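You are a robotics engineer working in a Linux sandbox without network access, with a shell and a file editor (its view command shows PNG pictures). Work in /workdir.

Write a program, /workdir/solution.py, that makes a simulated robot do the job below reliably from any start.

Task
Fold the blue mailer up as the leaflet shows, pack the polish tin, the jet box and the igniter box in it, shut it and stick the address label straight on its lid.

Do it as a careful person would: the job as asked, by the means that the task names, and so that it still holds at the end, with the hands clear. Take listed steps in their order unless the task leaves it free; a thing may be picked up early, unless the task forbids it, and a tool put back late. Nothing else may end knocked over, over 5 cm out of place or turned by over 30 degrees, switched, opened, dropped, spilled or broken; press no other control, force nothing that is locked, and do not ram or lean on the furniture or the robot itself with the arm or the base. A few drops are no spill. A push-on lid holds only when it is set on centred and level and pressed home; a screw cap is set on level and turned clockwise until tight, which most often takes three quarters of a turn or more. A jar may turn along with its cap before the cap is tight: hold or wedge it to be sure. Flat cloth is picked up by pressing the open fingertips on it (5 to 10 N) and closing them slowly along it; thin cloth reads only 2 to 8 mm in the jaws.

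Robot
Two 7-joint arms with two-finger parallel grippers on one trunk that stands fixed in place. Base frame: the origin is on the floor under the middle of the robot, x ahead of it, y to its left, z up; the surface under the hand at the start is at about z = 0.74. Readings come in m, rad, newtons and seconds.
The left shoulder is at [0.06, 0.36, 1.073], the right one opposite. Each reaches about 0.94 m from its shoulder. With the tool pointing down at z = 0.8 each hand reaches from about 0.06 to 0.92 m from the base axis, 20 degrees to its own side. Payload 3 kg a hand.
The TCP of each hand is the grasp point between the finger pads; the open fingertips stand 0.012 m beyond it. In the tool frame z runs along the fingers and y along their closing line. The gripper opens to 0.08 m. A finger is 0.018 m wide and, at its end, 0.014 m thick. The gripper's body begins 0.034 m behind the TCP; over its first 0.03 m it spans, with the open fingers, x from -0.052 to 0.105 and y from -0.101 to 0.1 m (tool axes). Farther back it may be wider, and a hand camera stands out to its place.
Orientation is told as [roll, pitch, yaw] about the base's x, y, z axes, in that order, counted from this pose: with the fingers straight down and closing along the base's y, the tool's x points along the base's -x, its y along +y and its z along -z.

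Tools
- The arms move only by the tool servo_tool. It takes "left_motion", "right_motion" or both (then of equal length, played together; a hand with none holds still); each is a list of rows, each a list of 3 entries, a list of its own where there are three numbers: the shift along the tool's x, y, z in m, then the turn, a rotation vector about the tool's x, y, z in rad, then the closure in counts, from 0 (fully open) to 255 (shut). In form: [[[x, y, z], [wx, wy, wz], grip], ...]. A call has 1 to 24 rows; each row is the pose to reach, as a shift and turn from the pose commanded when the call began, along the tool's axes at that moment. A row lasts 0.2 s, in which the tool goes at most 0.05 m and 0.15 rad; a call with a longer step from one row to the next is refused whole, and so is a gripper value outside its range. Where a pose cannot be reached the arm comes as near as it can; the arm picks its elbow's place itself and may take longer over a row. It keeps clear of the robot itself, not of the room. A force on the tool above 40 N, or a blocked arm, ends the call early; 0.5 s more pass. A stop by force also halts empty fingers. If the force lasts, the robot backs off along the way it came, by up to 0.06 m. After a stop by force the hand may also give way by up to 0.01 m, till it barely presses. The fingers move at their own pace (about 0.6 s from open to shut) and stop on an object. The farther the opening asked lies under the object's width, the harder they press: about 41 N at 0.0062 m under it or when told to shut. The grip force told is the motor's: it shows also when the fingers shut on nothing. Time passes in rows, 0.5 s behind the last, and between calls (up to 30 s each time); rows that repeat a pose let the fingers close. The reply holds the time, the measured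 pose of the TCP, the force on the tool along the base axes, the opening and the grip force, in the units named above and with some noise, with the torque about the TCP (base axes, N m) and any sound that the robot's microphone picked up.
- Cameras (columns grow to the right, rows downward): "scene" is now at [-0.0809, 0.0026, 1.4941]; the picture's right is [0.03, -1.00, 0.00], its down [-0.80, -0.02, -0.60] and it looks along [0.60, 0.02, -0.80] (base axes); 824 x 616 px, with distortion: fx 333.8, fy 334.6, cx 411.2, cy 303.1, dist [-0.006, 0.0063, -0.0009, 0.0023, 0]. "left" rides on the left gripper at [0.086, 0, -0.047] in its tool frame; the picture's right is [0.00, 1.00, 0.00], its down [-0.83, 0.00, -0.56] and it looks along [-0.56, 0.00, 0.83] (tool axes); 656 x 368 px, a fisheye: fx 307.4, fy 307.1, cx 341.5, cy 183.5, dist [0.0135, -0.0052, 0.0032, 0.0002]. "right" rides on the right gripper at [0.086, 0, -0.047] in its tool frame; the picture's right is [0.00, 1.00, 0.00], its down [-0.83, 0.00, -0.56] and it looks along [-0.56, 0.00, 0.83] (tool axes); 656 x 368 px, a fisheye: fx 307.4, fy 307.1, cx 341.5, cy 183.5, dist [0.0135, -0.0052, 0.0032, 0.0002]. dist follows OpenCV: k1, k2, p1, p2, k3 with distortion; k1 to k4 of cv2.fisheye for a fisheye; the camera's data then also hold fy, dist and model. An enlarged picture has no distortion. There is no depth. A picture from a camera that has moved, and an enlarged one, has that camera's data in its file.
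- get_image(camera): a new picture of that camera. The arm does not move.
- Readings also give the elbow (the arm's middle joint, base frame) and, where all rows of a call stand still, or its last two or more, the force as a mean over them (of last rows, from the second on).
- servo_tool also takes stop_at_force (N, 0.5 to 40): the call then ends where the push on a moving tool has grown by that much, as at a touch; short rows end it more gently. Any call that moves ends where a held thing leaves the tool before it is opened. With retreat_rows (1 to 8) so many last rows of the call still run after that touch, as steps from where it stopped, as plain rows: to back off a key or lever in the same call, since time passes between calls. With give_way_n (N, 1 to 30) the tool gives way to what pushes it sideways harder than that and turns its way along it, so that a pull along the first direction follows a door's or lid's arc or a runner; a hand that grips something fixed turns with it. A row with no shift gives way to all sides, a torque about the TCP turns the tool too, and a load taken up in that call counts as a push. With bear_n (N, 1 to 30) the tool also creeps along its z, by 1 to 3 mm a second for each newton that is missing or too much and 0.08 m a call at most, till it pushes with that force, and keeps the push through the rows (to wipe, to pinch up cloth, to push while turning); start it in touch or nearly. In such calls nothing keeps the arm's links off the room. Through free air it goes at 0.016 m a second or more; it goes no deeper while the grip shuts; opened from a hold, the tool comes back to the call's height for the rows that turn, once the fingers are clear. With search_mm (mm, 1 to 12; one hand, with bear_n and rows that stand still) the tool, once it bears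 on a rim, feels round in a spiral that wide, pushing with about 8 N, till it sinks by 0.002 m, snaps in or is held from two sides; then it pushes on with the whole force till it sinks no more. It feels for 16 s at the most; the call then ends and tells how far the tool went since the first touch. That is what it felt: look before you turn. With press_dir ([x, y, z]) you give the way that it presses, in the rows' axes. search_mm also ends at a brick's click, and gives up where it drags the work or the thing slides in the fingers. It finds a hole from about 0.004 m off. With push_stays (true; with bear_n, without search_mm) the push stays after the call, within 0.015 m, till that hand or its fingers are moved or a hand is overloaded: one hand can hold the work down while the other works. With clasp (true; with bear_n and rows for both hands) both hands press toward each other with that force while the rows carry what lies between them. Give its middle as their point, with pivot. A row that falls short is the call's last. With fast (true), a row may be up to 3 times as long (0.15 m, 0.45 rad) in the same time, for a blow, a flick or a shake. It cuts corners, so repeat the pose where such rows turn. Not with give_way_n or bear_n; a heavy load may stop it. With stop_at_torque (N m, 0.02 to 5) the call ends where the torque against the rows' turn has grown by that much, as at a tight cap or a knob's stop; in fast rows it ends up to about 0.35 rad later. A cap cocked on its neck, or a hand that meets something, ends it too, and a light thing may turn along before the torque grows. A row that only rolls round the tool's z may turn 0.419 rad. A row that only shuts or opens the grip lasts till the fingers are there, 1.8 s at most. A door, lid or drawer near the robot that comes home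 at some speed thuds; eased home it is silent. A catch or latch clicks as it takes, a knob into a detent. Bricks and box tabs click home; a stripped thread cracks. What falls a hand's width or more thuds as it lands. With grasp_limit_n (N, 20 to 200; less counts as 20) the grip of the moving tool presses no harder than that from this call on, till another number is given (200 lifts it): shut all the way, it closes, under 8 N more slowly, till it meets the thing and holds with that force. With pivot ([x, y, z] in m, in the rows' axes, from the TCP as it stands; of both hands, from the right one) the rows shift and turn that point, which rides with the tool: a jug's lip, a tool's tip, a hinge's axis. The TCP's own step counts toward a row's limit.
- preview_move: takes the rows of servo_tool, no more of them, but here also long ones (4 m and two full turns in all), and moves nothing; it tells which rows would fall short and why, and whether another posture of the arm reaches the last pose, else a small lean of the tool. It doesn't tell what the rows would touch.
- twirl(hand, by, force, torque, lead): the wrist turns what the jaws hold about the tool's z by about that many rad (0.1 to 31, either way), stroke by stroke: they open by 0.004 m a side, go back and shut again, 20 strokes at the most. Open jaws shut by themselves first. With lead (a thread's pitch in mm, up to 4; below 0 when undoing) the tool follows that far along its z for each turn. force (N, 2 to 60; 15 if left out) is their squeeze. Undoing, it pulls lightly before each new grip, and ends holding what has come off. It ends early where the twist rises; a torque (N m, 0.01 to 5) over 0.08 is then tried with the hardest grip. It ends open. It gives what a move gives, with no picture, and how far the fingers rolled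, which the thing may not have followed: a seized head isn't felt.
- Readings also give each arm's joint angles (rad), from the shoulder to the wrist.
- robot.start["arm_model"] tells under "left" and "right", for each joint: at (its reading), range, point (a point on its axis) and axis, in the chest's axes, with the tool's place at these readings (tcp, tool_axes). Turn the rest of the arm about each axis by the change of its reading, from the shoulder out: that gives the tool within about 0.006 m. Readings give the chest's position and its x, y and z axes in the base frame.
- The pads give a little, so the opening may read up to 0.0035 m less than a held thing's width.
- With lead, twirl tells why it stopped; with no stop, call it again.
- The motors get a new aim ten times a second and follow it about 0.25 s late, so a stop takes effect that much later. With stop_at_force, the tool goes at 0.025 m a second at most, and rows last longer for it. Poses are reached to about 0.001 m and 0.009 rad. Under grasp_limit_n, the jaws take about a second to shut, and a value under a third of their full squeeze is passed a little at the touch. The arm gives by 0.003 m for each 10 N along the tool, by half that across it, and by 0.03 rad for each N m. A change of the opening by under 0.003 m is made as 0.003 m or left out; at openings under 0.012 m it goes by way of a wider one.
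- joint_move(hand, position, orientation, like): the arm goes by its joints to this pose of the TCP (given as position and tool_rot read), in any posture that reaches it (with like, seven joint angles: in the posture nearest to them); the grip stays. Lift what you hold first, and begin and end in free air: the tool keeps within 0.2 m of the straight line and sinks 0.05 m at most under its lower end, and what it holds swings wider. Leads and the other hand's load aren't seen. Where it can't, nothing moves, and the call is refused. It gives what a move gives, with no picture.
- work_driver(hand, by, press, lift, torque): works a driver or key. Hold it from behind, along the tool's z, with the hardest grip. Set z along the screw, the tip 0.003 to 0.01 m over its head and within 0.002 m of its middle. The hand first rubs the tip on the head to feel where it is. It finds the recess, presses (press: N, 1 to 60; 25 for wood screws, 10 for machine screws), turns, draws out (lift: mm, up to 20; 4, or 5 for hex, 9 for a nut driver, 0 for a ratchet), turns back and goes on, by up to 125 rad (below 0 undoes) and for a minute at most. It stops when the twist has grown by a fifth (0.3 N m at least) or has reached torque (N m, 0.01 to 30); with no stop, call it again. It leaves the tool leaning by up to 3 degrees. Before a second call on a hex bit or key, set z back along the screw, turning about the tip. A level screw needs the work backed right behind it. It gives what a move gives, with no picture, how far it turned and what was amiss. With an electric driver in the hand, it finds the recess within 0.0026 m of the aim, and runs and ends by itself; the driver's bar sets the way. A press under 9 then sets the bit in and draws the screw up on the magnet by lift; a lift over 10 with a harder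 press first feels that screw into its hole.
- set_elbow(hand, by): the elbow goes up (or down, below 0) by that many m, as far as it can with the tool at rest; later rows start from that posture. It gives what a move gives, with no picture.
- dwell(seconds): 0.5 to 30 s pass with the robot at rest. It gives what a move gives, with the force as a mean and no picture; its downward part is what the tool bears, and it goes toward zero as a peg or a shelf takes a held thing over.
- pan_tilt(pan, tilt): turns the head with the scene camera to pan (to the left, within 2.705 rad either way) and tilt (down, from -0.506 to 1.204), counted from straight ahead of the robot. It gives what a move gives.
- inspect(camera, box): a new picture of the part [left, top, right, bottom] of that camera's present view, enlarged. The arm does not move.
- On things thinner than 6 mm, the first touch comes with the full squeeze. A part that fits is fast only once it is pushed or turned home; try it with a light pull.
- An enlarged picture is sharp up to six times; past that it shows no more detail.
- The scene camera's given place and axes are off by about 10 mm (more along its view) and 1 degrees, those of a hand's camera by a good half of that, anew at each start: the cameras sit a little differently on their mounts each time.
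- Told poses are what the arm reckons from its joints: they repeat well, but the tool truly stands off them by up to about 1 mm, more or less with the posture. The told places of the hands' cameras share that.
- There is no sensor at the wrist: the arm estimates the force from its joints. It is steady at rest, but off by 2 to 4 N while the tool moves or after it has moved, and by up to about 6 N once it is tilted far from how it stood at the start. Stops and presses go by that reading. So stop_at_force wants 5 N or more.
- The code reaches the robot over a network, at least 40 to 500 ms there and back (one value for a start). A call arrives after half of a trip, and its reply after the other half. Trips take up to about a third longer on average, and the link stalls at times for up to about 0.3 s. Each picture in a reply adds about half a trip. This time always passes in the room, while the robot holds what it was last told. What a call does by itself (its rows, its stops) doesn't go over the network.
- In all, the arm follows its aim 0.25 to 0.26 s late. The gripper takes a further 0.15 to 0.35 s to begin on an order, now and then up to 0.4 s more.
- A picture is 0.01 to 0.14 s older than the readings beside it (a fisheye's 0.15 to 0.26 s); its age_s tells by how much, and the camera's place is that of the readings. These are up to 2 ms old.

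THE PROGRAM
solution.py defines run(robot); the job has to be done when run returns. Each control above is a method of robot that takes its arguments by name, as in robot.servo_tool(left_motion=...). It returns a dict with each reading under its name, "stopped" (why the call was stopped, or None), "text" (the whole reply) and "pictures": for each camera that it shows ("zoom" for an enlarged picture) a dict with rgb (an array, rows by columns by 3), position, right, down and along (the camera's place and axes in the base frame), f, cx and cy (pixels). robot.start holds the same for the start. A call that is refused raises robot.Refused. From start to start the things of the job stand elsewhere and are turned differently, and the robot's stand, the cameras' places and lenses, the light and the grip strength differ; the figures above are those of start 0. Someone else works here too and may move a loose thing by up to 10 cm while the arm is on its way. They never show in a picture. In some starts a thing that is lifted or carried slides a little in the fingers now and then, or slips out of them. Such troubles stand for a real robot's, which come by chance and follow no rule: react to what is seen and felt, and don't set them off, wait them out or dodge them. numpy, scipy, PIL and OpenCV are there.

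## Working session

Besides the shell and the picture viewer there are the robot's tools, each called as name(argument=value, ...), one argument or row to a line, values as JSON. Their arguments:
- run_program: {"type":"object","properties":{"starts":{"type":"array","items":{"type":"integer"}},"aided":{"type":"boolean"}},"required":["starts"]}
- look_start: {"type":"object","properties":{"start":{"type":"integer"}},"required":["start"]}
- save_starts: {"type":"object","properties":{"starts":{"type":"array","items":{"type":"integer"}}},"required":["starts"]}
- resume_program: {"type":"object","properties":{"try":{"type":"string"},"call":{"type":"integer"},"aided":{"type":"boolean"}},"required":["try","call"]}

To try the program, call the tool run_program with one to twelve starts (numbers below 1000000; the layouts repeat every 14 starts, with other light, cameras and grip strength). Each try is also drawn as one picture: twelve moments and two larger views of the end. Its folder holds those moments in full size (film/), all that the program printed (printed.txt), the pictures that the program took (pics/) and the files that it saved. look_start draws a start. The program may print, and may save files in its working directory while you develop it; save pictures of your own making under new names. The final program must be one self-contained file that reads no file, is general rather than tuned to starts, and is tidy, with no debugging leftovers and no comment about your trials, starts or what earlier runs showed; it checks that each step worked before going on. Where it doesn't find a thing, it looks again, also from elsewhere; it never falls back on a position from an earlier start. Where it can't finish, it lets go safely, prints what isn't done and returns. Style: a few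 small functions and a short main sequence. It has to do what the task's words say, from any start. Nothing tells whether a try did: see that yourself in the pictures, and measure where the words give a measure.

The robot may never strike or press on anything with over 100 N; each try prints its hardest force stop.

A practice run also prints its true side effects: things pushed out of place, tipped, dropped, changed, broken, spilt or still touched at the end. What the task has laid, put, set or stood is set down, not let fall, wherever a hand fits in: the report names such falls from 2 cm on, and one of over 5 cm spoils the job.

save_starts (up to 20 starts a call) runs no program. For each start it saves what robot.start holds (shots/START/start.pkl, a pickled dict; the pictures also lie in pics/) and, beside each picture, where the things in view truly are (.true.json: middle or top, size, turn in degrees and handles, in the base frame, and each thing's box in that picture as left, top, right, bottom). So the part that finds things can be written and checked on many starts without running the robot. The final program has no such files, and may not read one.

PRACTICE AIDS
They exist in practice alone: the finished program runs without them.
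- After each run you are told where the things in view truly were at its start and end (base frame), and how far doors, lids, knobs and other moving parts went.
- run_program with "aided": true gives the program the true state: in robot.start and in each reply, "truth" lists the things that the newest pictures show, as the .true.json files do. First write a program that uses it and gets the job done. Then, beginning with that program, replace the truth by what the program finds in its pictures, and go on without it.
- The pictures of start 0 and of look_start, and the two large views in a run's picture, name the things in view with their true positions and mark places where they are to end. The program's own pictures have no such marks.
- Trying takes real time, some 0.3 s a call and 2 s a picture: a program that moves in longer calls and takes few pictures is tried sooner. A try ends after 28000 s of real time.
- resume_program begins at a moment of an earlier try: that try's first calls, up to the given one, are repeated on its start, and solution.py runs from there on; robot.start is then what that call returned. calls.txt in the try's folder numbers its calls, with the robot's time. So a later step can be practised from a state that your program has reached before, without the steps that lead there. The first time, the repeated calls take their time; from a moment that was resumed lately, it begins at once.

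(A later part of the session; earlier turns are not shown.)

```bash
cd /workdir && cat src/1geo.py src/4arms.py src/5job.py
```

```text
"""Folds the blue mailer, packs it, shuts it and labels it.

Lengths are in mm and angles in degrees. A thing's own frame has u ahead, v to the left and z up; a hand is also the sign
of its side. The hinges of the mailer are named as its panels, and count from 0 in the flat blank.
"""
import contextlib
import re

import cv2
import numpy as np
from scipy.optimize import minimize
from scipy.spatial.transform import Rotation

LEFT, RIGHT = 1, -1
NAME = {LEFT: 'left', RIGHT: 'right'}
DOWN = np.diag([-1., 1., -1.])
UP = np.array([0., 0., 1.])
TABLE = 740
TIP = (0, 0, 12)
LENS = (86, 0, -47)
SIGHT = (-.56, 0, .83)


class Trouble(Exception):
    """A step did not work."""


def require(condition, trouble):
    if not condition:
        raise Trouble(trouble)


# ---------------------------------------------------------------- geometry

def sin(degrees):
    return np.sin(np.radians(degrees))


def cos(degrees):
    return np.cos(np.radians(degrees))


def turn(axis, degrees):
    c, s, i = cos(degrees), sin(degrees), 'xyz'.index(axis)
    return np.roll([[1, 0, 0], [0, c, -s], [0, s, c]], (i, i), (0, 1))


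def aim(yaw=0, lean=0, roll=0):
    """Tool axes: at yaw 0 the camera is on the robot's side, lean raises the camera, roll tips the closing line."""
    return turn('z', yaw) @ turn('y', lean) @ turn('x', roll) @ DOWN


class Frame:
    def __init__(self, origin, axes):
        self.origin, self.axes = np.array(origin, float), axes

    def out(self, points):
        return self.origin + np.asarray(points, float) @ self.axes.T

    def into(self, points):
        return (np.asarray(points, float) - self.origin) @ self.axes

    def turned(self, about, axis, degrees):
        axes = self.axes @ turn(axis, degrees)
        return Frame(self.out(about) - axes @ about, axes)

    def pose(self, place, tool, point=TIP, gap=None):
        """The hand's pose that brings a point of the tool to a place in this frame; without a gap the jaws stay as they are."""
        return self.out(np.asarray(place, float) - tool @ point), self.axes @ tool, gap

    def carry(self, goal, pose):
        """Where a hand's pose goes when this frame is taken to the goal."""
        return goal.out(self.into(pose[0])), goal.axes @ self.axes.T @ pose[1], pose[2]


def frame(state):
    axes = turn('z', state['yaw']) @ turn('y', state.get('pitch', 0)) @ turn('x', state.get('roll', 0))
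    return Frame([state[k] for k in 'xyz'], axes)


def swing(hinge, out, radius, angle):
    """The point of a panel at a radius from its level hinge; out is the way that the panel points when it lies flat."""
    return np.array([*(np.array(hinge) + np.array(out) * radius * cos(angle)), radius * sin(angle)])


def lowest(tool, gap=0):
    """The point of the fingertips that meets a level surface first."""
    dip = np.sign(np.round(tool[2, :2], 2))
    return np.array([-9 * dip[0], -(gap / 2 + 14) * dip[1], 12])


def behind(point, push, tool):
    """Where the middle of a fingertip is that pushes a point of the card this way."""
    return point - np.array(push) * (1.5 + np.abs(push @ tool[:, :2]) @ (9, 7))


def finger(side, gap):
    """The middle of one fingertip."""
    return 0, side * (gap / 2 + 7), 12




# ---------------------------------------------------------------- moving

class Arms:
    """Takes the hands through poses (position, tool axes, gap or None) in the base frame."""

    def __init__(self, robot):
        self.robot, self.reply, self.clicks = robot, robot.start, 0
        self.gap = {h: 80 for h in NAME}
        self.goal = {h: self.measured(h) for h in NAME}

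    def read(self, h, what):
        return np.array(self.reply[f'{NAME[h]}_{what}'])

    def measured(self, h):
        return self.read(h, 'position') * 1000, Rotation.from_euler('xyz', self.read(h, 'tool_rot')).as_matrix() @ DOWN, None

    def opening(self, h):
        return self.read(h, 'opening') * 1000

    def fill_in(self, paths, step):
        """The paths with so many poses between that none lies more than a step or 8 degrees from the one before."""
        dense = {h: [] for h in paths}
        for legs in zip(*[zip([self.goal[h], *path], path) for h, path in paths.items()]):
            spins = [Rotation.from_matrix(a[1].T @ b[1]).as_rotvec() for a, b in legs]
            lengths = [np.linalg.norm(b[0] - a[0]) / step for a, b in legs] + [np.linalg.norm(spin) / .14 for spin in spins]
            count = max(int(np.ceil(max(lengths) - 1e-3)), 1)
            for h, (a, b), spin in zip(paths, legs, spins):
                self.gap[h] = self.gap[h] if b[2] is None else b[2]
                dense[h] += [(a[0] + (b[0] - a[0]) * k, a[1] @ Rotation.from_rotvec(spin * k).as_matrix(), self.gap[h])
                             for k in np.arange(1, count + 1) / count]
        return dense

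    def rows(self, h, poses):
        start, axes, _ = self.goal[h]
        return [[((p - start) @ axes / 1000).tolist(), Rotation.from_matrix(axes.T @ tool).as_rotvec().tolist(), 255 - 255 * float(gap) / 80]
                for p, tool, gap in poses]

    def send(self, paths, options):
        """One call of the servo; gives the number of rows that are done with."""
        self.reply = self.robot.servo_tool(**{f'{NAME[h]}_motion': self.rows(h, path) for h, path in paths.items()}, **options)
        self.clicks += self.reply['text'].count('click')
        stop = self.reply['stopped']
        if stop:
            self.goal = {h: self.measured(h) for h in NAME}
            if 'left the tool' in stop:
                return max(int(re.search(r'row (\d+)', stop)[1]) - 1, 1)
            require('as was asked' in stop, stop)
            return 10 ** 6
        for h, path in paths.items():
            here, there = self.measured(h), path[-1]
            short = np.linalg.norm(here[0] - there[0]) > 17 or Rotation.from_matrix(here[1].T @ there[1]).magnitude() > .07
            self.goal[h] = here if short or 'bear_n' in options else (*there[:2], None)
            require(not short, f'the {NAME[h]} hand fell short')
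        return 24

    def play(self, paths, step=40, **options):
        paths = self.fill_in(paths, step)
        while all(paths.values()):
            done = self.send({h: path[:24] for h, path in paths.items()}, options)
            paths = {h: path[done:] for h, path in paths.items()}

    def move(self, h, *poses, **options):
        self.play({h: poses}, **options)

    def shift(self, h, by, **options):
        self.move(h, (self.goal[h][0] + by, self.goal[h][1], None), **options)

    def jaws(self, h, gap):
        self.move(h, (*self.goal[h][:2], gap))

    def holds(self, h, width):
        return abs(self.opening(h) - width) < 1.2 + width / 12

    def grip(self, h, width, what):
        self.jaws(h, 0)
        require(self.holds(h, width), f'the {what} is not in the jaws')

    def press(self, h, force):
        """Presses down with a force that stays till the hand is moved."""
        self.move(h, *[self.goal[h]] * 8, bear_n=force, press_dir=(-self.goal[h][1][2]).tolist(), push_stays=True)

    def let_off(self, h, by=(0, 0, 20)):
        self.shift(h, by)
        self.goal[h] = self.measured(h)

    def park(self, *hands):
        """Takes hands, or both, out of the scene camera's sight of the table."""
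        self.play({h: [(np.array([450, h * 390, TABLE + 320]), aim(-h * 20), None)] for h in hands or NAME})


# ---------------------------------------------------------------- keeping track

class Job(Arms):
    """The arms, the cameras and what is known of the mailer."""

    def __init__(self, robot):
        super().__init__(robot)
        self.white, self.state, self.overview = {}, {}, None

    @property
    def box(self):
        return frame(self.state)

    def at(self, *pose, **more):
        return self.box.pose(*pose, **more)

    def tip(self, h, point):
        place, axes, _ = self.measured(h)
        return self.box.into(place + axes @ point)

    def picture(self, camera):
        picture = self.robot.get_image(camera=camera)['pictures'][camera]
        if camera not in self.white:
            self.white[camera] = table_colour(View(picture, camera))
        return View(picture, camera, self.white[camera])

    def zoom(self, centre, half):
        """An enlarged picture from the scene camera that reaches half to either side of a point."""
        view = self.overview
        reach = half * view.picture['f'] / np.linalg.norm(centre - view.told.origin) * np.array([[-1, -.75], [1, .75]])
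        corners = np.clip(view.project(self.state, centre) + reach, 0, view.rgb.shape[1::-1])
        picture = self.robot.inspect(camera='scene', box=corners.astype(int).ravel().tolist())['pictures']['zoom']
        return View(picture, 'scene', self.white['scene'])

    def look(self, hinges={}):
        """Parks the hands and finds the mailer anew, with the angles of hinges that are to be near the given ones."""
        self.park()
        view = self.zoom(self.box.out((40, 0, 40)), 310)
        self.state = track(view, {**self.state, **hinges}, hinges)

    def confirm(self):
        """Makes sure, just before touching it, that nobody has moved the mailer."""
        seen, _ = search(MAILER, self.zoom(self.box.out((40, 0, 40)), 380), self.state, 120, [self.state['yaw']])
        require(np.linalg.norm(frame(seen).origin - self.box.origin) < 12, 'the mailer was moved')

    def placed(self, x, y, z, yaw=0):
        """The state of another thing, seen by the same cameras."""
        return {**{key: self.state[key] for key in MOUNTS}, 'x': x, 'y': y, 'z': z, 'yaw': yaw}


def track(view, state, hinges):
    state, score = search(MAILER, view, state, 120, state['yaw'] + np.arange(-12, 13, 3))
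    require(score > .3, 'the mailer is not in sight')
    return fit(MAILER, [view], state, {'x': 10, 'y': 10, 'yaw': 3, **{name: 8 for name in hinges}})


def view_from_above(job, h, spot, yaw, height):
    tool = aim(-h * yaw, 15)
    sight = tool @ SIGHT
    job.move(h, *[job.at((*spot, 0) + sight / sight[2] * height, tool, LENS, 80)] * 2)
    return job.picture(NAME[h])


def find_blank(job):
    """Searches the table for the flat blank, turning the head if need be."""
    job.park()
    for pan in (None, 0, .5, -.5):
        if pan is not None:
            job.robot.pan_tilt(pan=pan, tilt=.9)
        job.overview = job.picture('scene')
        job.state, score = search(MAILER, job.overview, dict(x=500, y=0, z=TABLE, yaw=0), 400, range(-45, 46, 3))
        if score > .35:
            return
    raise Trouble('the blank is not in sight')


def survey(job):
    """Views the blank with all three cameras, which gives its place and how each camera sits on its mount."""
    find_blank(job)
    views = [job.zoom(job.box.out((60, 0, 0)), 310)]
    for h in NAME:
        views += [view_from_above(job, h, (70, h * v), yaw, height) for v, yaw, height in ((190, 15, 340), (0, 15, 280), (50, 135, 340))]
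        job.park(h)
    job.state = fit(MAILER, views, job.state, {**MOUNTS, 'x': 50, 'y': 50, 'z': 2, 'yaw': 5}, (40, 30, 20, 12, 8, 5, 3, 3, 2))
    require(all(support(MAILER, view, job.state) > .5 for view in views), 'the views of the blank do not agree')


def clutter(job, view):
    """The edges of all else on the table, and of the table itself, as points."""
    points, eye = ground(job.box.origin, 520, 4), view.eye(job.state).origin
    steep = cv2.morphologyEx(view.colours(view.project(job.state, points)), cv2.MORPH_GRADIENT, np.ones((3, 3))).max(-1) > .2
    card = np.isfinite(MAILER.depth(job.state, eye, points.reshape(-1, 3))).reshape(steep.shape)
    return points[steep & (cv2.dilate(card.astype(np.uint8), np.ones((7, 7))) == 0)]


def clearest(job, room, berth=0):
    """The place nearest to the best reach of both arms at which the mailer has this room, and the items a berth."""
    view = job.zoom(job.box.out((60, 0, 0)), 560)
    found = {name: spot(job, name, view) for name in THINGS}
    points = np.vstack([clutter(job, view)] + [outline(name, state, berth if name in ITEMS else 6)
                                               for name, (state, score) in found.items() if score > .45])

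    def cost(place):
        u, v, _ = Frame((*place[:2], 0), turn('z', place[2])).into(points).T
        inside = np.max([np.min([u - near, far - u, v - right, left - v], 0) for near, far, right, left in room], 0)
        return inside.clip(0).sum() + np.linalg.norm((place - (500, 0, 3)) * (2, 1, 6))
    steps = np.vstack([np.zeros(3), np.diag([25, 25, 4])])
    starts = [(x, job.state['y'] + y, 0) for x in (job.state['x'], 500) for y in (-40, 0, 40)]
    best = min((minimize(cost, start, method='Nelder-Mead', options={'initial_simplex': start + steps}) for start in starts), key=lambda r: r.fun)
    return dict(zip(('x', 'y', 'yaw'), best.x))


def spot(job, name, view, near=None):
    """Searches a view for a thing: close to a place, or else all over the table. Gives its state and a score."""
    shape, length, width, height = THINGS[name]
    start = job.placed(*(frame(near).origin if near else (520, 0, job.state['z'] + height)))
    return search(shape, view, start, 130 if near else 600, range(-90, 90, 9) if length > width else [0])


def outline(name, state, berth=0):
    """Points around a thing's top."""
    length, width = THINGS[name][1:3]
    ring = np.array([(cos(a), sin(a), 0) for a in range(0, 360, 8)])
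    return frame(state).out(ring / (np.abs(ring).max(1)[:, None] if length > width else 1) * (length + berth, width + berth, 0))
```

```bash
cd /workdir && cat src/6fold.py
```

```text
# ---------------------------------------------------------------- folding the tray

def hold(job, h, spot, tool, gap, force):
    """Presses the card on the table with a hand that hovers over the spot."""
    tip = lowest(tool, gap)
    job.move(h, job.at((*spot, 60), tool, tip, gap), job.at((*spot, 12), tool, tip))
    job.move(h, job.at((*spot, 3), tool, tip), step=3)
    job.press(h, force)


def hold_base(job, h):
    job.move(h, job.at((55, h * 100, 120), aim(-90 * h, -22), gap=80))
    job.confirm()
    hold(job, h, (55, h * 80), aim(-90 * h, -22), 80, 20)


def hold_side(job, h):
    """Holds the blank by a side flap, out of the way of the lid and of the other hand."""
    u, v, lean, gap = (5, 197, 0, 80) if h == LEFT else (-14, -170, -12, 70)
    job.move(h, job.at((u, v + h * 20, 140), aim(-90 * h), gap=gap))
    job.confirm()
    hold(job, h, (u, v), aim(-90 * h, lean), gap, 23)


def leave(job, h):
    job.let_off(h)
    job.shift(h, (0, 0, 110))


def farther_hand(job):
    return LEFT if job.state['y'] < -30 else RIGHT


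def check_hinge(job, name, least, hinges={}):
    job.look(hinges)
    require(job.state[name] > least, f'the {name} stands at {job.state[name]:.0f} degrees only')


def raise_front(job):
    """Pushes a fingertip against the edge of the flat front wall and swings the wall up by friction."""
    h = farther_hand(job)
    tool, tip, v = aim(-90 * h), (0, h * 14, 12), h * 30
    hold_base(job, -h)
    job.move(h, job.at((-133, v, 120), tool, tip, 0), job.at((-131, v, 10), tool, tip))
    job.move(h, job.at((-131, v, 4), tool, tip))
    error = job.tip(h, tip) - (-131, v, 4)
    at = lambda place: job.at(place - error, tool, tip)
    job.move(h, at((-131, v, -3)), step=2)
    error[2] -= job.tip(h, tip)[2] - .3
    job.move(h, at((-131, v, 4)), at((-131, v, 4)), at((-131, v, 1.3)))
    job.move(h, at((-117.3, v, 1.3)), step=1)
    hinge = (job.tip(h, tip)[0] + 62.5, v)
    job.move(h, at(swing(hinge, (-1, 0), 58.3, 0) - 3 * UP), step=1.5)
    angles = (0, 2.7, 6.7, 12.6, 20.8, 29, 37.3, 45.5, 53.8, 62, 70, 72)
    job.move(h, *[at(swing(hinge, (-1, 0), 58.3, a) + min(a, 10) * .15 * UP) for a in angles])
    job.move(h, job.at((-125, v, 60), tool, tip), step=10)
    job.shift(h, (0, 0, 70))
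    leave(job, -h)
    check_hinge(job, 'front wall', 22, {'front wall': 33})


def pinch_front(job, h, v):
    """Takes the leaning front wall between half open jaws, sets it upright and grips it."""
    start, tool = swing((-61.5, v), (-1, 0), 62.5, job.state['front wall']) + (8, 0, -12), aim(-90 * h)
    job.move(h, job.at(start + 100 * UP, tool, gap=40), job.at(start + 45 * UP, tool))
    job.move(h, job.at(start, tool), job.at(start + (11, 0, 0), tool), job.at((-76, v, 38), aim(-90 * h, -10)),
             job.at((-61.5, v, 42), aim(-90 * h, -20)), step=8)
    job.grip(h, 3, 'front wall')


def slide(job, h, place, lift=0):
    """Takes the mailer to a place by the card that the hand grips."""
    start, box = job.goal[h], job.box
    job.state.update(place)
    end = box.carry(job.box, start)
    job.move(h, *[(pose[0] + z * UP, *pose[1:]) for pose, z in ((start, lift), (end, lift), (end, lift / 2))], step=15)
    job.move(h, end, step=2)


def crease_back(job):
    """Draws the blank to where there is room, holds its back wall down and swings the base up by the front wall."""
    h, place = farther_hand(job), clearest(job, ROOM_OPEN)
    tool, holder, v = aim(-90 * h, -20), aim(180, -24, -8 * h), h * 72
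    hold_base(job, -h)
    pinch_front(job, h, v)
    job.let_off(-h)
    job.move(-h, job.at((60, -h * 150, 140), aim(90 * h, -22)))
    slide(job, h, place)
    job.move(-h, job.at((80, -h * 150, 140), aim(135 * h, -24), gap=0), job.at((110, -h * 150, 140), holder))
    hold(job, -h, (85, -v), holder, 0, 18)
    at = lambda a: job.at(swing((61.5, v), (-1, 0), 123, a) + 1.5 * UP, turn('y', a / 5) @ tool, TIP - 40.5 * tool[2])
    job.move(h, *[at(a) for a in (*range(4, 85, 5), *range(76, 34, -8))])
    job.let_off(-h, job.box.axes @ (10, 0, 28))
    job.move(-h, job.at((130, -h * 270, 130), aim(180)))
    job.move(h, *[at(a) for a in range(30, -1, -6)])
    job.move(h, job.at((-66, v, 40), tool, gap=40))
    job.move(h, job.at((-95, v, 32), aim(-90 * h)), job.at((-100, v, 100), aim(-90 * h)), step=15)
    job.play({k: [job.at((0, k * 260, 200), aim(-90 * k))] for k in NAME})
    check_hinge(job, 'back wall', 18, {'back wall': 28, 'front wall': 50})


def lid_pose(job, h, rest, angle, by=(0, 0, 0)):
    """The pose in which one finger bears the tuck flap with the back wall at this angle."""
    depth = np.interp(angle, [rest, rest + 25, 90], [26, 12, 22])
    tool = turn('y', np.interp(angle, [95, 140], [2, 15])) @ aim(-90 * h, np.interp(angle, [95, 140], [-18, 0]))
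    place = swing((61.5, h * 48), (1, 0), 238, angle) + swing((0, 0), (1, 0), -depth, max(angle, 90))
    return job.at(place + by, tool, (0, h * 40, 12), 80)


def push_lid(job, h, top):
    """Swings the lid up by the tip of its tuck flap, which ends between the open jaws."""
    rest = min(job.state['back wall'], 64)
    job.move(h, job.at((100, h * 130, 270), aim(-90 * h)), *[lid_pose(job, h, rest, rest, by) for by in ((22, 0, 60), (22, 0, 0), (6, 0, -4))])
    job.move(h, *[lid_pose(job, h, rest, a) for a in (*np.arange(rest, rest + 16, 2), *np.arange(rest + 16, top, 5), top)])
    return rest


def overfold_back(job):
    """Folds the back wall far over, so that it springs back less."""
    hold_side(job, LEFT)
    rest = push_lid(job, RIGHT, 140)
    job.move(RIGHT, *[lid_pose(job, RIGHT, rest, a) for a in range(132, 60, -8)], *[lid_pose(job, RIGHT, rest, 64, (22, 0, z)) for z in (0, 50)])
    job.move(RIGHT, job.at((60, -220, 280), aim(70)))
    leave(job, LEFT)
    check_hinge(job, 'back wall', 38, {'back wall': 62})


def on_ear(hinge, h, sense, angle, reach, tool):
    """Where the fingertip is that holds an upright ear at this angle; sense is the way it turns."""
    along = turn('z', sense * angle) @ (0, h, 0)
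    return behind(hinge + reach * along, sense * np.cross(UP, along), tool)


def fold_back_ear(job, h):
    def at(a, by=(0, 0, 0)):
        gap, hinge = np.interp(a, [40, 90], [80, 46]), (np.interp(a, [0, 40, 90, 150], [76, 68, 74, 82]), h * 95, 26)
        tool = aim(-h * np.interp(a, [0, 80], [70, 0]), np.interp(a, [0, 120], [-18, -10]), -h * np.interp(a, [60, 120], [0, 10]))
        return job.at(on_ear(hinge, h, h, a, np.interp(a, [0, 90, 140], [48, 44, 38]), tool) + by, tool, finger(h, gap), gap)
    ear = f'{NAME[h]} back ear'
    hold_side(job, -h)
    job.move(h, *[at(-8, (24, h * v, z)) for v, z in ((80, 170), (45, 90), (35, 30), (30, -2), (0, -2))])
    job.move(h, *[at(a) for a in range(-8, 171, 12)], at(170, (10, 0, 0)), step=12)
    job.move(h, at(150, (0, 0, 5)), at(130, (-3, 0, 15)), at(130, (-15, 0, 70)), step=15)
    job.move(h, job.at((-20, h * 170, 140), aim(0)))
    leave(job, -h)
    check_hinge(job, ear, 70, {'back wall': 39, ear: 92})


def overfold_front(job, h=LEFT):
    """Folds the front wall far over, so that it stays nearly upright."""
    tool, tip, hinge = aim(0, 6, -h * 4), (-9, -h * 14, 12), (-61.5, h * 60)

    def at(a, by=(0, 0, 0)):
        place = swing(hinge, (-1, 0), 62.5, a) - (1.5, 0, 7) if a <= 90 else swing(hinge, (-1, 0), 56, a - 2) + 1.5 * UP
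        return job.at(place + by, tool, tip)
    hold_side(job, -h)
    job.move(h, *[job.at(place, tool, tip, 0) for place in ((-90, h * 110, 130), (-117, h * 60, 70), (-117, h * 60, 34))])
    job.move(h, *[at(a) for a in range(54, 139, 6)], step=12)
    job.move(h, at(138, (3, 0, -20)), step=2)
    job.move(h, *[at(a) for a in range(138, 70, -9)], job.at((-85, h * 80, 110), tool, tip), step=12)
    leave(job, -h)
    check_hinge(job, 'front wall', 70, {'front wall': 81, 'left front ear': -9, 'right front ear': -9})


def fold_front_ear(job, h):
    """Starts the ear with the near finger, sweeps it in with the far one, then squeezes it against the front wall."""
    def at(a, side, by=(0, 0, 0)):
        tool, hinge = aim(-h * 90, np.interp(a, [90, 130], [-20, -12])), (-63.5, h * 95, np.interp(a, [60, 110], [12, 26]))
        return job.at(on_ear(hinge, h, -h, a, np.interp(a, [0, 90, 140], [46, 44, 40]), tool) + by, tool, finger(side * h, 50), 50)
    squeeze = lambda gap, u=-66, z=26: job.at((u + gap / 2, h * 60, z), aim(-h * 90, -12), gap=gap)
    ear = f'{NAME[h]} front ear'
    hold_side(job, -h)
    job.move(h, at(-10, -1, (-10, h * 20, 110)), at(-10, -1, (-12, h * 5, 50)), at(-10, -1, (-12, 0, 0)))
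    job.move(h, *[at(a, -1) for a in range(-10, 81, 10)], at(60, -1, (0, h * 36, 0)), at(25, 1, (0, h * 20, 0)), step=13)
    job.move(h, *[at(a, 1) for a in range(30, 141, 10)], step=12)
    job.move(h, *[squeeze(gap, -69) for gap in (40, 34, 28, 22, 17, 13)], *[squeeze(13)] * 3, step=6)
    job.move(h, *[squeeze(gap) for gap in (20, 28, 36, 44, 52, 60, 70, 80, 80)], squeeze(80, -77, 30), squeeze(80, -80, 90), step=15)
    leave(job, -h)
    check_hinge(job, ear, 70, {'front wall': 81, ear: 89})


def on_flap(job, h, gap=None, by=(0, 0, 0)):
    """The pose around the tuck flap of the upright lid."""
    return job.at(np.add((61.5, h * 48, 207), by), aim(-90 * h, -25), gap=gap)


def clamp_flap(job, h):
    job.grip(h, 3, 'tuck flap')
    job.shift(h, -3.5 * UP)


def raise_lid(job, h):
    """Sets the lid upright by its tuck flap, grips that and presses the mailer on the table with it."""
    hold_side(job, -h)
    push_lid(job, h, 86)
    job.move(h, *[on_flap(job, h, gap, (-max(gap / 2 - 4, 0), 0, 0)) for gap in (80, 60, 40, 24, 12, 12, 0)], step=6)
    clamp_flap(job, h)
    job.state['back wall'] = 89
    leave(job, -h)


def grip_flap(job, h):
    job.move(h, job.at((20, h * 200, 290), aim(-60 * h), gap=50))
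    job.confirm()
    job.move(h, on_flap(job, h, 50, (-1.5, h * 27, 63)), on_flap(job, h, 50, (-1.5, 0, 0)))
    clamp_flap(job, h)


def drop_flap(job, h):
    job.move(h, on_flap(job, h, by=UP), step=3)
    job.jaws(h, 50)
    job.move(h, on_flap(job, h, by=(0, h * 27, 63)), job.at((20, h * 260, 270), aim(-60 * h)))


def lift_side(job, h, u, tilt=13):
    """Tilts the mailer with the hand at the tuck flap, gets a finger under the side flap and swings that upright."""
    box, held = job.box, job.goal[-h]
    tilted = lambda a: box.turned((0, -h * 98, 0), 'x', h * a)

    def under(a, lean=0, by=(0, 0, 0)):
        place = swing((u, h * 98.3), (0, h), np.interp(a, [0, 45, 90], [131.7, 133, 131]), a) + 1.5 * UP
        return tilted(lean).pose(place + turn('x', -h * lean) @ by, aim(0, 0, -h * np.interp(a, [0, 90], [30, 15])), (0, -h * 14, 0), 0)
    job.move(-h, *[box.carry(tilted(a), held) for a in (*range(1, tilt, 4), tilt, tilt)])
    job.move(h, under(-7, tilt, (0, h * 30, 110)), under(-7, tilt, (0, h * 22, 0)), under(-7, tilt))
    job.move(h, *[under(a, tilt) for a in range(-4, 25, 4)], step=8)
    shares = np.linspace(.2, 1, 5)
    job.play({h: [under(24 + 26 * k, tilt * (1 - k)) for k in shares], -h: [box.carry(tilted(tilt * (1 - k)), held) for k in shares]})
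    job.move(h, *[under(a) for a in range(55, 91, 5)], step=10)


def roll_wall(job, h, u):
    """Rolls the inner wall over with one finger while the other comes down outside, then presses its tabs home."""
    def rolling(a):
        tool = aim(0, 0, -h * np.interp(a, [90, 150, 200, 240], [15, 8, 8, 0]))
        card = swing((u, h * (98.3 if a <= 180 else 91.5)), (0, h), np.interp(a, [90, 180, 181, 270], [54, 48, 41, 38]), a) + 64.6 * UP
        place = behind(card, (0, -h * sin(a), cos(a)), tool)
        gap = max(105 - h * place[1], 0)
        return job.at(place, tool, finger(-h, gap), gap)
    astride = lambda gap, z: job.at((u, h * (100.5 - gap / 2), z), aim(0), gap=gap)
    job.move(h, *[rolling(a) for a in range(100, 241, 10)], astride(30, 27), step=10)
    job.clicks = 0
    for z in (16.5, 18.5, 15):
        job.move(h, *[astride(gap, 26) for gap in (22, 18, 14, 14, 14)], astride(14, 23), step=10)
        job.move(h, astride(14, z), step=1.5)
        job.move(h, *[astride(0, z)] * 5)
        job.move(h, astride(0, 14.5), *[astride(13, 14.5)] * 4, step=1.5)
        job.move(h, astride(13, 11.5), step=1)
        if job.clicks:
            break
    job.move(h, astride(13, 22), *[astride(40, 24)] * 2, astride(40, 100), job.at((u - 20, h * 200, 150), aim(0)), step=20)


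def fold_side(job, h, u=-25):
    if h == LEFT:
        raise_lid(job, -h)
    else:
        move_box(job, -h, ROOM_HALF)
        grip_flap(job, -h)
    lift_side(job, h, u)
    roll_wall(job, h, u)
    job.park(h)
    drop_flap(job, -h)
    upright = ('wall', 'wall top', 'inner wall', 'front ear', 'back ear')
    job.state.update({'front wall': 89, 'back wall': 90, **{f'{NAME[h]} {name}': 90 for name in upright}})
    check_hinge(job, f'{NAME[h]} wall', 80, {f'{NAME[h]} wall': 90, 'back wall': 90})
    require(job.clicks, f'the tabs of the {NAME[h]} wall did not click home')


def move_box(job, h, room, berth=0):
    place = clearest(job, room, berth)
    grip_flap(job, h)
    slide(job, h, place, lift=11)
    drop_flap(job, h)
    job.look()
```

```bash
cd /workdir && cat src/2see.py src/3things.py src/8main.py dev/shim.py
```

```text
# ---------------------------------------------------------------- seeing

MOUNTS = {(camera, i): 10 if i < 3 else 1 for camera in ('scene', 'left', 'right') for i in range(6)}


class View:
    """A picture and its camera. A state holds each camera's mounting error under (camera, 0..5)."""

    def __init__(self, picture, camera, white=1):
        self.picture, self.camera = picture, camera
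        self.rgb = cv2.GaussianBlur((picture['rgb'] / white).astype(np.float32), (0, 0), .7)
        self.told = Frame(np.array(picture['position']) * 1000, np.column_stack([picture[k] for k in ('right', 'down', 'along')]))

    def eye(self, state):
        error = [state.get((self.camera, i), 0.) for i in range(6)]
        return Frame(self.told.out(error[:3]), self.told.axes @ Rotation.from_rotvec(np.radians(error[3:])).as_matrix())

    def project(self, state, points):
        p, lens = self.eye(state).into(points), self.picture
        flat, k = p[..., :2] / np.maximum(p[..., 2:], 1), lens.get('dist', np.zeros(5))
        q = (flat ** 2).sum(-1, keepdims=True) + 1e-12
        if lens.get('model') == 'fisheye':
            angle = np.arctan(np.sqrt(q))
            flat = flat * angle * np.polyval([*k[::-1], 1], angle ** 2) / np.sqrt(q)
        else:
            skew = np.array([k[3], k[2]])
            flat = flat * (1 + k[0] * q + k[1] * q * q + 2 * (flat @ skew)[..., None]) + skew * q
        return flat * [lens['f'], lens.get('fy', lens['f'])] + [lens['cx'], lens['cy']]

    def colours(self, pixels):
        return cv2.remap(self.rgb, pixels.astype(np.float32), None, cv2.INTER_LINEAR, borderValue=(np.nan,) * 3)


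class Shape:
    """A thing of one colour, as a tree of convex panels: name -> (parent, hinge's middle, way out, corners, cut edges)."""

    def __init__(self, panels, tint, size, thickness=0, fold=0):
        self.panels, self.tint, self.size, self.half, self.fold = panels, tint, size, thickness / 2, fold
        self.sides, rows = [], []
        for i, (_, _, _, corners, cut) in enumerate(panels.values()):
            a = np.array(corners, float)
            along = np.roll(a, -1, 0) - a
            outward = along[:, ::-1] * [1, -1] / np.hypot(*along.T)[:, None]
            outward *= np.sign(((a - a.mean(0)) * outward).sum(1))[:, None]
            self.sides.append((outward, (a * outward).sum(1)))
            for j, count in enumerate(np.ceil(np.hypot(*along.T) / (2 + self.half))):
                rows += [(i, j in cut, *(a[j] + along[j] * k / count), 0, *outward[j], 0) for k in np.arange(.5, count)]
        rows = np.array(rows)
        self.owner, self.cut, self.points, self.outward = rows[:, 0].astype(int), rows[:, 1] > 0, rows[:, 2:5], rows[:, 5:]

    def frames(self, state):
        found = {None: frame(state)}
        for name, (parent, hinge, way, _, _) in self.panels.items():
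            axes = found[parent].axes @ turn('z', way) @ turn('y', -state.get(name, self.fold if parent else 0))
            found[name] = Frame(found[parent].out((*hinge, 0 if parent else self.half)), axes)
        return list(found.values())[1:]

    def edges(self, state, eye):
        """Points along the edges of the faces that are turned to the eye, and at each the ways out of the face and along its edge."""
        frames = self.frames(state)
        origins, axes = np.array([f.origin for f in frames]), np.array([f.axes for f in frames])
        origins += axes[..., 2] * self.half * np.sign(((eye - origins) * axes[..., 2]).sum(1))[:, None]
        spun = lambda vectors: np.einsum('nij,nj->ni', axes[self.owner], vectors)
        return origins[self.owner] + spun(self.points), spun(self.outward), spun(np.cross(UP, self.outward))

    def depth(self, state, eye, points):
        """How far behind each point the eye's ray meets the thing first."""
        nearest = np.full(len(points), np.inf)
        for panel, (outward, limit) in zip(self.frames(state), self.sides):
            start, rays = panel.into(eye), (points - eye) @ panel.axes
            share = (np.sign(start[2]) * self.half - start[2]) / (rays[:, 2] + 1e-9)
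            inside = ((start[:2] + share[:, None] * rays[:, :2]) @ outward.T <= limit).all(1) & (share > 0)
            nearest[inside] = np.minimum(nearest, share)[inside]
        return (nearest - 1) * np.linalg.norm(points - eye, axis=1)

    def outline(self, state, eye):
        """The edges, and which of them show from the eye as a border of the thing's colour."""
        points, outward, along = self.edges(state, eye)
        rim = self.cut & ((self.half == 0) | (((eye - points) * outward).sum(1) > .3 * np.linalg.norm(eye - points, axis=1)))
        free = np.isinf(self.depth(state, eye, points + outward * (1 + self.half)))
        return points, outward, along, (rim | free) & (self.depth(state, eye, points) > -2)


def match(shape, view, state, reach):
    """For the edge points that should show: their index, the picture's normal there, and the nearest border of the colour."""
    points, outward, along, shown = shape.outline(state, view.eye(state).origin)
    pixels = view.project(state, points)
    normal = view.project(state, points + outward) - pixels
    tangent = view.project(state, points + along) - pixels
    across = tangent[:, ::-1] * [1, -1] / (np.hypot(*tangent.T)[:, None] + 1e-9)
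    across *= np.sign((across * normal).sum(1))[:, None]
    steps = np.arange(-reach - 2, reach + 2.1, .5)
    tint = shape.tint(view.colours(pixels[:, None] + across[:, None] * steps[:, None]))
    shown &= np.isfinite(tint[:, len(steps) // 2])
    border = (tint[:, 4:-5] > 0) & (tint[:, 5:-4] <= 0) & (tint[:, :-9] > 0)
    nearest = np.where(border, np.abs(steps[4:-5] + .25), np.inf).argmin(1)
    window = nearest[:, None] + np.arange(9)
    fall = np.nan_to_num(np.take_along_axis(-np.diff(tint), window, 1)).clip(0) ** 2 + 1e-12
    offset = np.where(border.any(1), (fall * (steps[window] + .25)).sum(1) / fall.sum(1), np.nan)
    return np.flatnonzero(shown), across[shown], (pixels + across * offset[:, None])[shown], offset[shown]


def fit(shape, views, start, spread, reaches=(16, 8, 8, 4, 4, 3)):
    """Varies the entries named in spread, held toward start by those spreads, till the edges lie on those in the views."""
    names, scale, change = list(spread), np.array(list(spread.values()), float), np.zeros(len(spread))
    varied = lambda change: {**start, **{n: start.get(n, 0) + d for n, d in zip(names, change * scale)}}
    for reach in reaches:
        found = [[a[np.isfinite(m[3])] for a in m] for m in (match(shape, view, varied(change), reach) for view in views)]

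        def misses(change):
            state = varied(change)
            return np.concatenate([((view.project(state, shape.edges(state, view.eye(state).origin)[0][index]) - border) * across).sum(1)
                                   for view, (index, across, border, _) in zip(views, found)])
        miss = misses(change)
        slope = np.column_stack([(misses(change + step) - miss) / 1e-3 for step in np.eye(len(names)) * 1e-3])
        step = np.zeros(len(names))
        for width in reach / np.array([1, 2, 3, 4, 4]):
            weighted = slope.T / (1 + ((miss + slope @ step) / width) ** 2) ** 2 / width ** 2 / 3
            step = -np.linalg.solve(weighted @ slope + np.eye(len(names)), weighted @ miss + change)
        change = change + step
    return varied(change)


def support(shape, view, state):
    """The share of the edge points that should show which lie on a border of the colour."""
    offset = match(shape, view, state, 2)[3]
    return np.isfinite(offset).sum() / max(len(offset), 1)


def ground(centre, half, cell):
    """A level square grid of points around a centre."""
    ticks = np.arange(-(half // cell), half // cell + 1) * cell
    return np.stack([*np.meshgrid(ticks, ticks, indexing='ij'), np.zeros((len(ticks),) * 2)], -1) + centre


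def table_colour(view):
    """The table is the commonest light colour in front of the robot; all colours are measured against it."""
    seen = view.colours(view.project({}, ground((0, 0, 0), 500, 20) * [.4, 1, 1] + (620, 0, TABLE))).reshape(-1, 3)
    low, high = np.nanpercentile(seen[:, 0], [60, 85])
    return np.median(seen[(seen[:, 0] >= low) & (seen[:, 0] <= high)], 0)


def search(shape, view, state, radius, yaws):
    """The place and turn within a radius where the thing's silhouette covers its colour best, and a score up to 1."""
    centre, eye, best = frame(state).origin, view.eye(state).origin, (-1, state)
    size, cell = shape.size, 1.5 + 2 * shape.half
    seen = (shape.tint(view.colours(view.project(state, ground(centre, radius + size, cell)))) > 0).astype(np.float32)
    patch = ground(centre, size, cell)
    for yaw in yaws:
        inside = np.isfinite(shape.depth({**state, 'yaw': yaw}, eye, patch.reshape(-1, 3))).reshape(patch.shape[:2]).astype(np.float32)
        band = cv2.dilate(inside, cv2.getStructuringElement(cv2.MORPH_ELLIPSE, (5, 5))) - inside
        scores = cv2.matchTemplate(seen, inside / inside.sum() - band / band.sum(), cv2.TM_CCORR)
        x, y = centre[:2] + (np.array(np.unravel_index(scores.argmax(), scores.shape)) - (len(scores) - 1) / 2) * cell
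        best = max(best, (scores.max(), {**state, 'x': x, 'y': y, 'yaw': yaw}), key=lambda pair: pair[0])
    return best[1], best[0]


def tint(*rules):
    """A measure that is positive where, for each rule, the weighted red, green and blue pass its last number."""
    rules = np.array(rules, np.float32)
    return lambda rgb: (rgb @ rules[:, :3].T - rules[:, 3]).min(-1)


def oblong(length, half_width, start=0):
    return [(start, -half_width), (length, -half_width), (length, half_width), (start, half_width)]


def mailer_panels():
    ear = [(0, -28.5), (4, -29), (54.5, -29), (58, -25.5), (58, 13.7), (32, 27), (0, 28.7)]
    wing = [(0, 3.2), (10, 4.6), (20, 10), (39, 27), (54.5, 53), (54.5, 94.3), (0, 113.8)]
    flap = [(0, -83), (40, -83), (51.7, -76), (57.2, -62), (57.2, 62), (51.7, 76), (40, 83), (0, 83)]
    inner = [(0, -59.3), (61.3, -56.5), (61.3, 56.5), (0, 59.3)]
    flipped = lambda corners, sign: [(t, sign * w) for t, w in corners]
    panels = {'base': (None, (0, 0), 0, oblong(61.5, 98, -61.5), []),
              'front wall': ('base', (-61.5, 0), 180, oblong(62.9, 96.5), [1]),
              'back wall': ('base', (61.5, 0), 0, oblong(63, 96.5), []),
              'lid': ('back wall', (63, 0), 0, oblong(119.6, 88.5), []),
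              'tuck flap': ('lid', (119.6, 0), 0, flap, range(7))}
    for h, side in NAME.items():
        panels.update({f'{side} front ear': ('front wall', (32.2, -h * 95), -h * 90, flipped(ear, h), range(6)),
                       f'{side} back ear': ('back wall', (32.2, h * 95), h * 90, flipped(ear, -h), range(6)),
                       f'{side} wing': ('lid', (0, h * 87), h * 90, flipped(wing, -h), range(6)),
                       f'{side} wall': ('base', (0, h * 98.3), h * 90, oblong(63.1, 63.5), [0, 2]),
                       f'{side} wall top': (f'{side} wall', (63.1, 0), 0, oblong(6.8, 59.5), [0, 2]),
                       f'{side} inner wall': (f'{side} wall top', (6.8, 0), 0, inner, range(3))})
    return panels


def carton_panels(length, width, height):
    panels = {'top': (None, (0, 0), 0, oblong(length / 2, width / 2, -length / 2), [])}
    for way, out, across in ((0, length, width), (90, width, length), (180, length, width), (270, width, length)):
        panels[way] = ('top', (cos(way) * out / 2, sin(way) * out / 2), way, oblong(height, across / 2), [])
    return panels


def sheet_panels(corners):
    return {'top': (None, (0, 0), 0, corners, range(len(corners)))}


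MAILER = Shape(mailer_panels(), tint((-.55, -.5, 1, .06)), 330, thickness=3)
LABEL = Shape(sheet_panels(oblong(47.5, 35, -47.5)), tint((1, 0, 0, .8)), 70)
TIN = Shape(sheet_panels([(24 * cos(a), 24 * sin(a)) for a in range(0, 360, 15)]), lambda rgb: rgb[..., 2] - .85 * rgb[..., :2].min(-1), 40)
JETS = Shape(carton_panels(56, 40, 17), tint((-1, .73, 0, .01), (0, 1, -1, 0)), 60, fold=-90)
IGNITER = Shape(carton_panels(85, 32, 17), tint((1, -.95, -.95, .03), (0, -3.5, 5, 0)), 70, fold=-90)

# shape, half length, half width, and about how high its top is over the table
THINGS = {'polish tin': (TIN, 27, 27, 23), 'jet box': (JETS, 28, 20, 23), 'igniter box': (IGNITER, 42.5, 16, 25), 'label': (LABEL, 47.5, 35, 75)}
# an item's place across the mailer, and the roll of the hand that puts it there
ITEMS = {'polish tin': (41, 12), 'jet box': (-48, -12), 'igniter box': (-7, 0)}

# The room (u from, u to, v from, v to) that the mailer and the hands need while it is open, has one side wall, and has both.
ROOM_OPEN = [(-85, 60, -298, 0), (-85, 76, -243, 243), (0, 172, -233, 165), (0, 240, -152, 152), (0, 312, -95, 95)]
ROOM_HALF = [(-85, 76, -243, 112), (-58, 8, -378, 0), (0, 130, -170, 170)]
ROOM_BOX = [(-85, 130, -200, 112), (40, 145, -262, 150)]


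# ---------------------------------------------------------------- the job

STEPS = [('find the blank', survey),
         ('raise the front wall', raise_front),
         ('raise the back wall', crease_back),
         ('fold the back wall over', overfold_back),
         ('fold the right back ear in', fold_back_ear, RIGHT),
         ('fold the left back ear in', fold_back_ear, LEFT),
         ('fold the front wall over', overfold_front),
         ('fold the left front ear in', fold_front_ear, LEFT),
         ('fold the right front ear in', fold_front_ear, RIGHT),
         ('fold the left side wall', fold_side, LEFT),
         ('fold the right side wall', fold_side, RIGHT),
         ('set the mailer clear of the other things', move_box, LEFT, ROOM_BOX, 90),
         *[(f'pack the {name}', pack, name) for name in ITEMS],
         ('fold the left wing in', fold_wing, LEFT),
         ('shut the lid', shut),
         ('stick the label on', stick_label)]


def let_go(job):
    """Sets down an item that a hand holds, opens the jaws a little and lifts both hands clear."""
    for h in NAME:
        if job.gap[h] == 0 and job.opening(h) > 20:
            job.shift(h, (TABLE + 15 - job.goal[h][0][2]) * UP, step=5, stop_at_force=8)
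        job.jaws(h, min(job.opening(h) + 10, 80))
        job.let_off(h, max(TABLE + 270 - job.goal[h][0][2], 1) * UP)
    job.park()


def attempt(job, step, *args):
    """Does a step, and after trouble lets go, looks again and repeats it."""
    for again in range(3):
        try:
            if again and step is not survey:
                job.look()
            step(job, *args)
            return True
        except (Trouble, job.robot.Refused) as trouble:
            print('Trouble:', trouble)
            with contextlib.suppress(Trouble, job.robot.Refused):
                let_go(job)
    return False


def run(robot):
    job = Job(robot)
    for i, (_, *step) in enumerate(STEPS):
        if not attempt(job, *step):
            print('Not done:', ', '.join(text for text, *_ in STEPS[i:]))
            return
    print('The mailer is folded, packed, shut and labelled.')


# ======== development shim
import pickle, sys, time
LOG = {'calls': [], 'looks': [], 'steps': []}
SHORT = lambda n: ''.join(w[0] for w in n.split()).upper() if n != 'lid' else 'lid'
class Spy:
    def __init__(s, robot):
        s.r, s.n, s.truth, s.start, s.Refused = robot, (RESUME or {}).get('call', 0), {}, robot.start, robot.Refused
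    def __getattr__(s, name):
        def call(**o):
            r = getattr(s.r, name)(**o); s.n += 1; f = sys._getframe(1); where = []
            while f and f.f_code.co_name not in ('attempt', 'run'):
                if f.f_code.co_name not in ('send', 'play', 'move', 'shift', 'jaws', 'grip', '<listcomp>', '<lambda>', 'picture', 'zoom'): where.append(f'{f.f_code.co_name}:{f.f_lineno}')
                f = f.f_back
            if r.get('truth') and r.get('pictures'): s.truth = {t['name'].replace('blue mailer ', '').replace('lid wing', 'wing').replace('outer ', ''): t for t in r['truth']}
            more = [m for m in r['text'].split('head pan')[-1].split('\n')[1:] if 'stops so far' not in m and m.strip()] if name == 'servo_tool' else []
            if r.get('stopped'): print('  STOP', s.n, where[:2], r['stopped'][:110])
            elif more and 'click' not in more[0]: print('  NOTE', s.n, where[:2], ' | '.join(more)[:200])
            LOG['calls'].append(dict(n=s.n, name=name, where=where, box=dict(JOB[0].state) if JOB else {}, options={k: v for k, v in o.items() if 'motion' not in k}, hands=[k[0] for k in o if 'motion' in k], more=more,
                                     truth=s.truth if r.get('pictures') else None, **{k: v for k, v in r.items() if k not in ('pictures', 'text', 'truth')}))
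            return r
        return call
JOB = []
def versus(job):
    T, s = job.robot.truth, job.state; m = T.get('blue mailer'); out = '(%.0f %.0f %.1f)' % (s['x'], s['y'], s['yaw'])
    if m: out += ' err %.1f %.1f z%.1f y%.1f' % (s['x'] - m['centre'][0] * 1000, s['y'] - m['centre'][1] * 1000, s['z'] - 740, s['yaw'] - m['yaw'] - 90)
    return out + ' ' + ' '.join('%s=%.0f/%.0f' % (SHORT(n), s.get(n, 0), t['now']) for n, t in T.items() if 'now' in t and abs(s.get(n, 0) - t['now']) > 3.5)
_look = Job.look
def look(job, hinges={}):
    before = dict(job.state); _look(job, hinges); T = job.robot.truth
    LOG['looks'].append(dict(n=job.robot.n, before=before, hinges=dict(hinges), after=dict(job.state), truth=T, white=dict(job.white)))
    print('  look', job.robot.n, versus(job), '|', *['%s %.0f' % (SHORT(n), job.state[n]) for n in hinges])
    if ASSIST and 'blue mailer' in T:
        m = T['blue mailer']; true = dict(x=m['centre'][0] * 1000, y=m['centre'][1] * 1000, yaw=m['yaw'] + 90)
        if max(abs(true[k] - job.state[k]) * w for k, w in (('x', 1), ('y', 1), ('yaw', 2))) > 3: job.state.update(true); print('  ASSISTED')
        job.state.update({n: T[n]['now'] if n in T else a for n, a in hinges.items()})
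Job.look = look
_attempt = attempt
def attempt(job, step, *args):
    i = [tuple(s[1:]) == (step, *args) for s in STEPS].index(True)
    if RESUME and i < RESUME['step'] or i > UPTO: return True
    if not JOB:
        JOB.append(job)
        if RESUME:
            job.state, job.white, job.gap = RESUME['state'], {k: np.array(v) for k, v in RESUME['white'].items()}, RESUME['gap']
            job.overview = View({**{k: np.array(v) if isinstance(v, list) else v for k, v in RESUME['overview'].items()}, 'rgb': np.zeros((616, 824, 3))}, 'scene')
    LOG['steps'].append(dict(step=i, call=job.robot.n, state=dict(job.state), white=dict(job.white), gap=dict(job.gap), overview=job.overview and {k: v for k, v in job.overview.picture.items() if k != 'rgb'}))
    print('== %d %s, call %d, t %.0f' % (i, STEPS[i][0], job.robot.n, job.reply['t'])); first = len(LOG['calls'])
    if TRIES == 1:
        try: step(job, *args); ok = True
        except (Trouble, job.robot.Refused) as e: print('Trouble:', e); ok = False; job.zoom(job.box.out((40, 0, 40)), 310); print('  at', versus(job))
    else: ok = _attempt(job, step, *args)
    if step is survey: print('  survey', versus(job))
    F = [(np.linalg.norm(c[n + '_force']), c['n'], c['where'][0]) for c in LOG['calls'][first:] for n in NAME.values() if n + '_force' in c]
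    if F and max(F)[0] > 29: print('  force %.0f at %d %s' % max(F))
    return ok
_run = run
def run(robot):
    try: _run(Spy(robot))
    finally: pickle.dump(LOG, open('log.pkl', 'wb'))
def probe(job, tag, *spots):
    T = {}
    for at in spots: job.zoom(job.box.out(at), 125); T.update(job.robot.truth)
    m = T.get('blue mailer'); B = job.box
    print('   ', tag, m and '%s y%.0f' % (B.into(np.array(m['centre']) * 1000).round(), m['yaw'] + 90 - job.state['yaw']) or '', *['%s=%.1f' % (SHORT(n), t['now']) for n, t in sorted(T.items()) if abs(t.get('now', 0)) > 1.5],
          *['%s%s z%.1f' % (NAME[h][0], (job.read(h, 'force') @ B.axes).round(), job.tip(h, TIP)[2]) for h in NAME])
```

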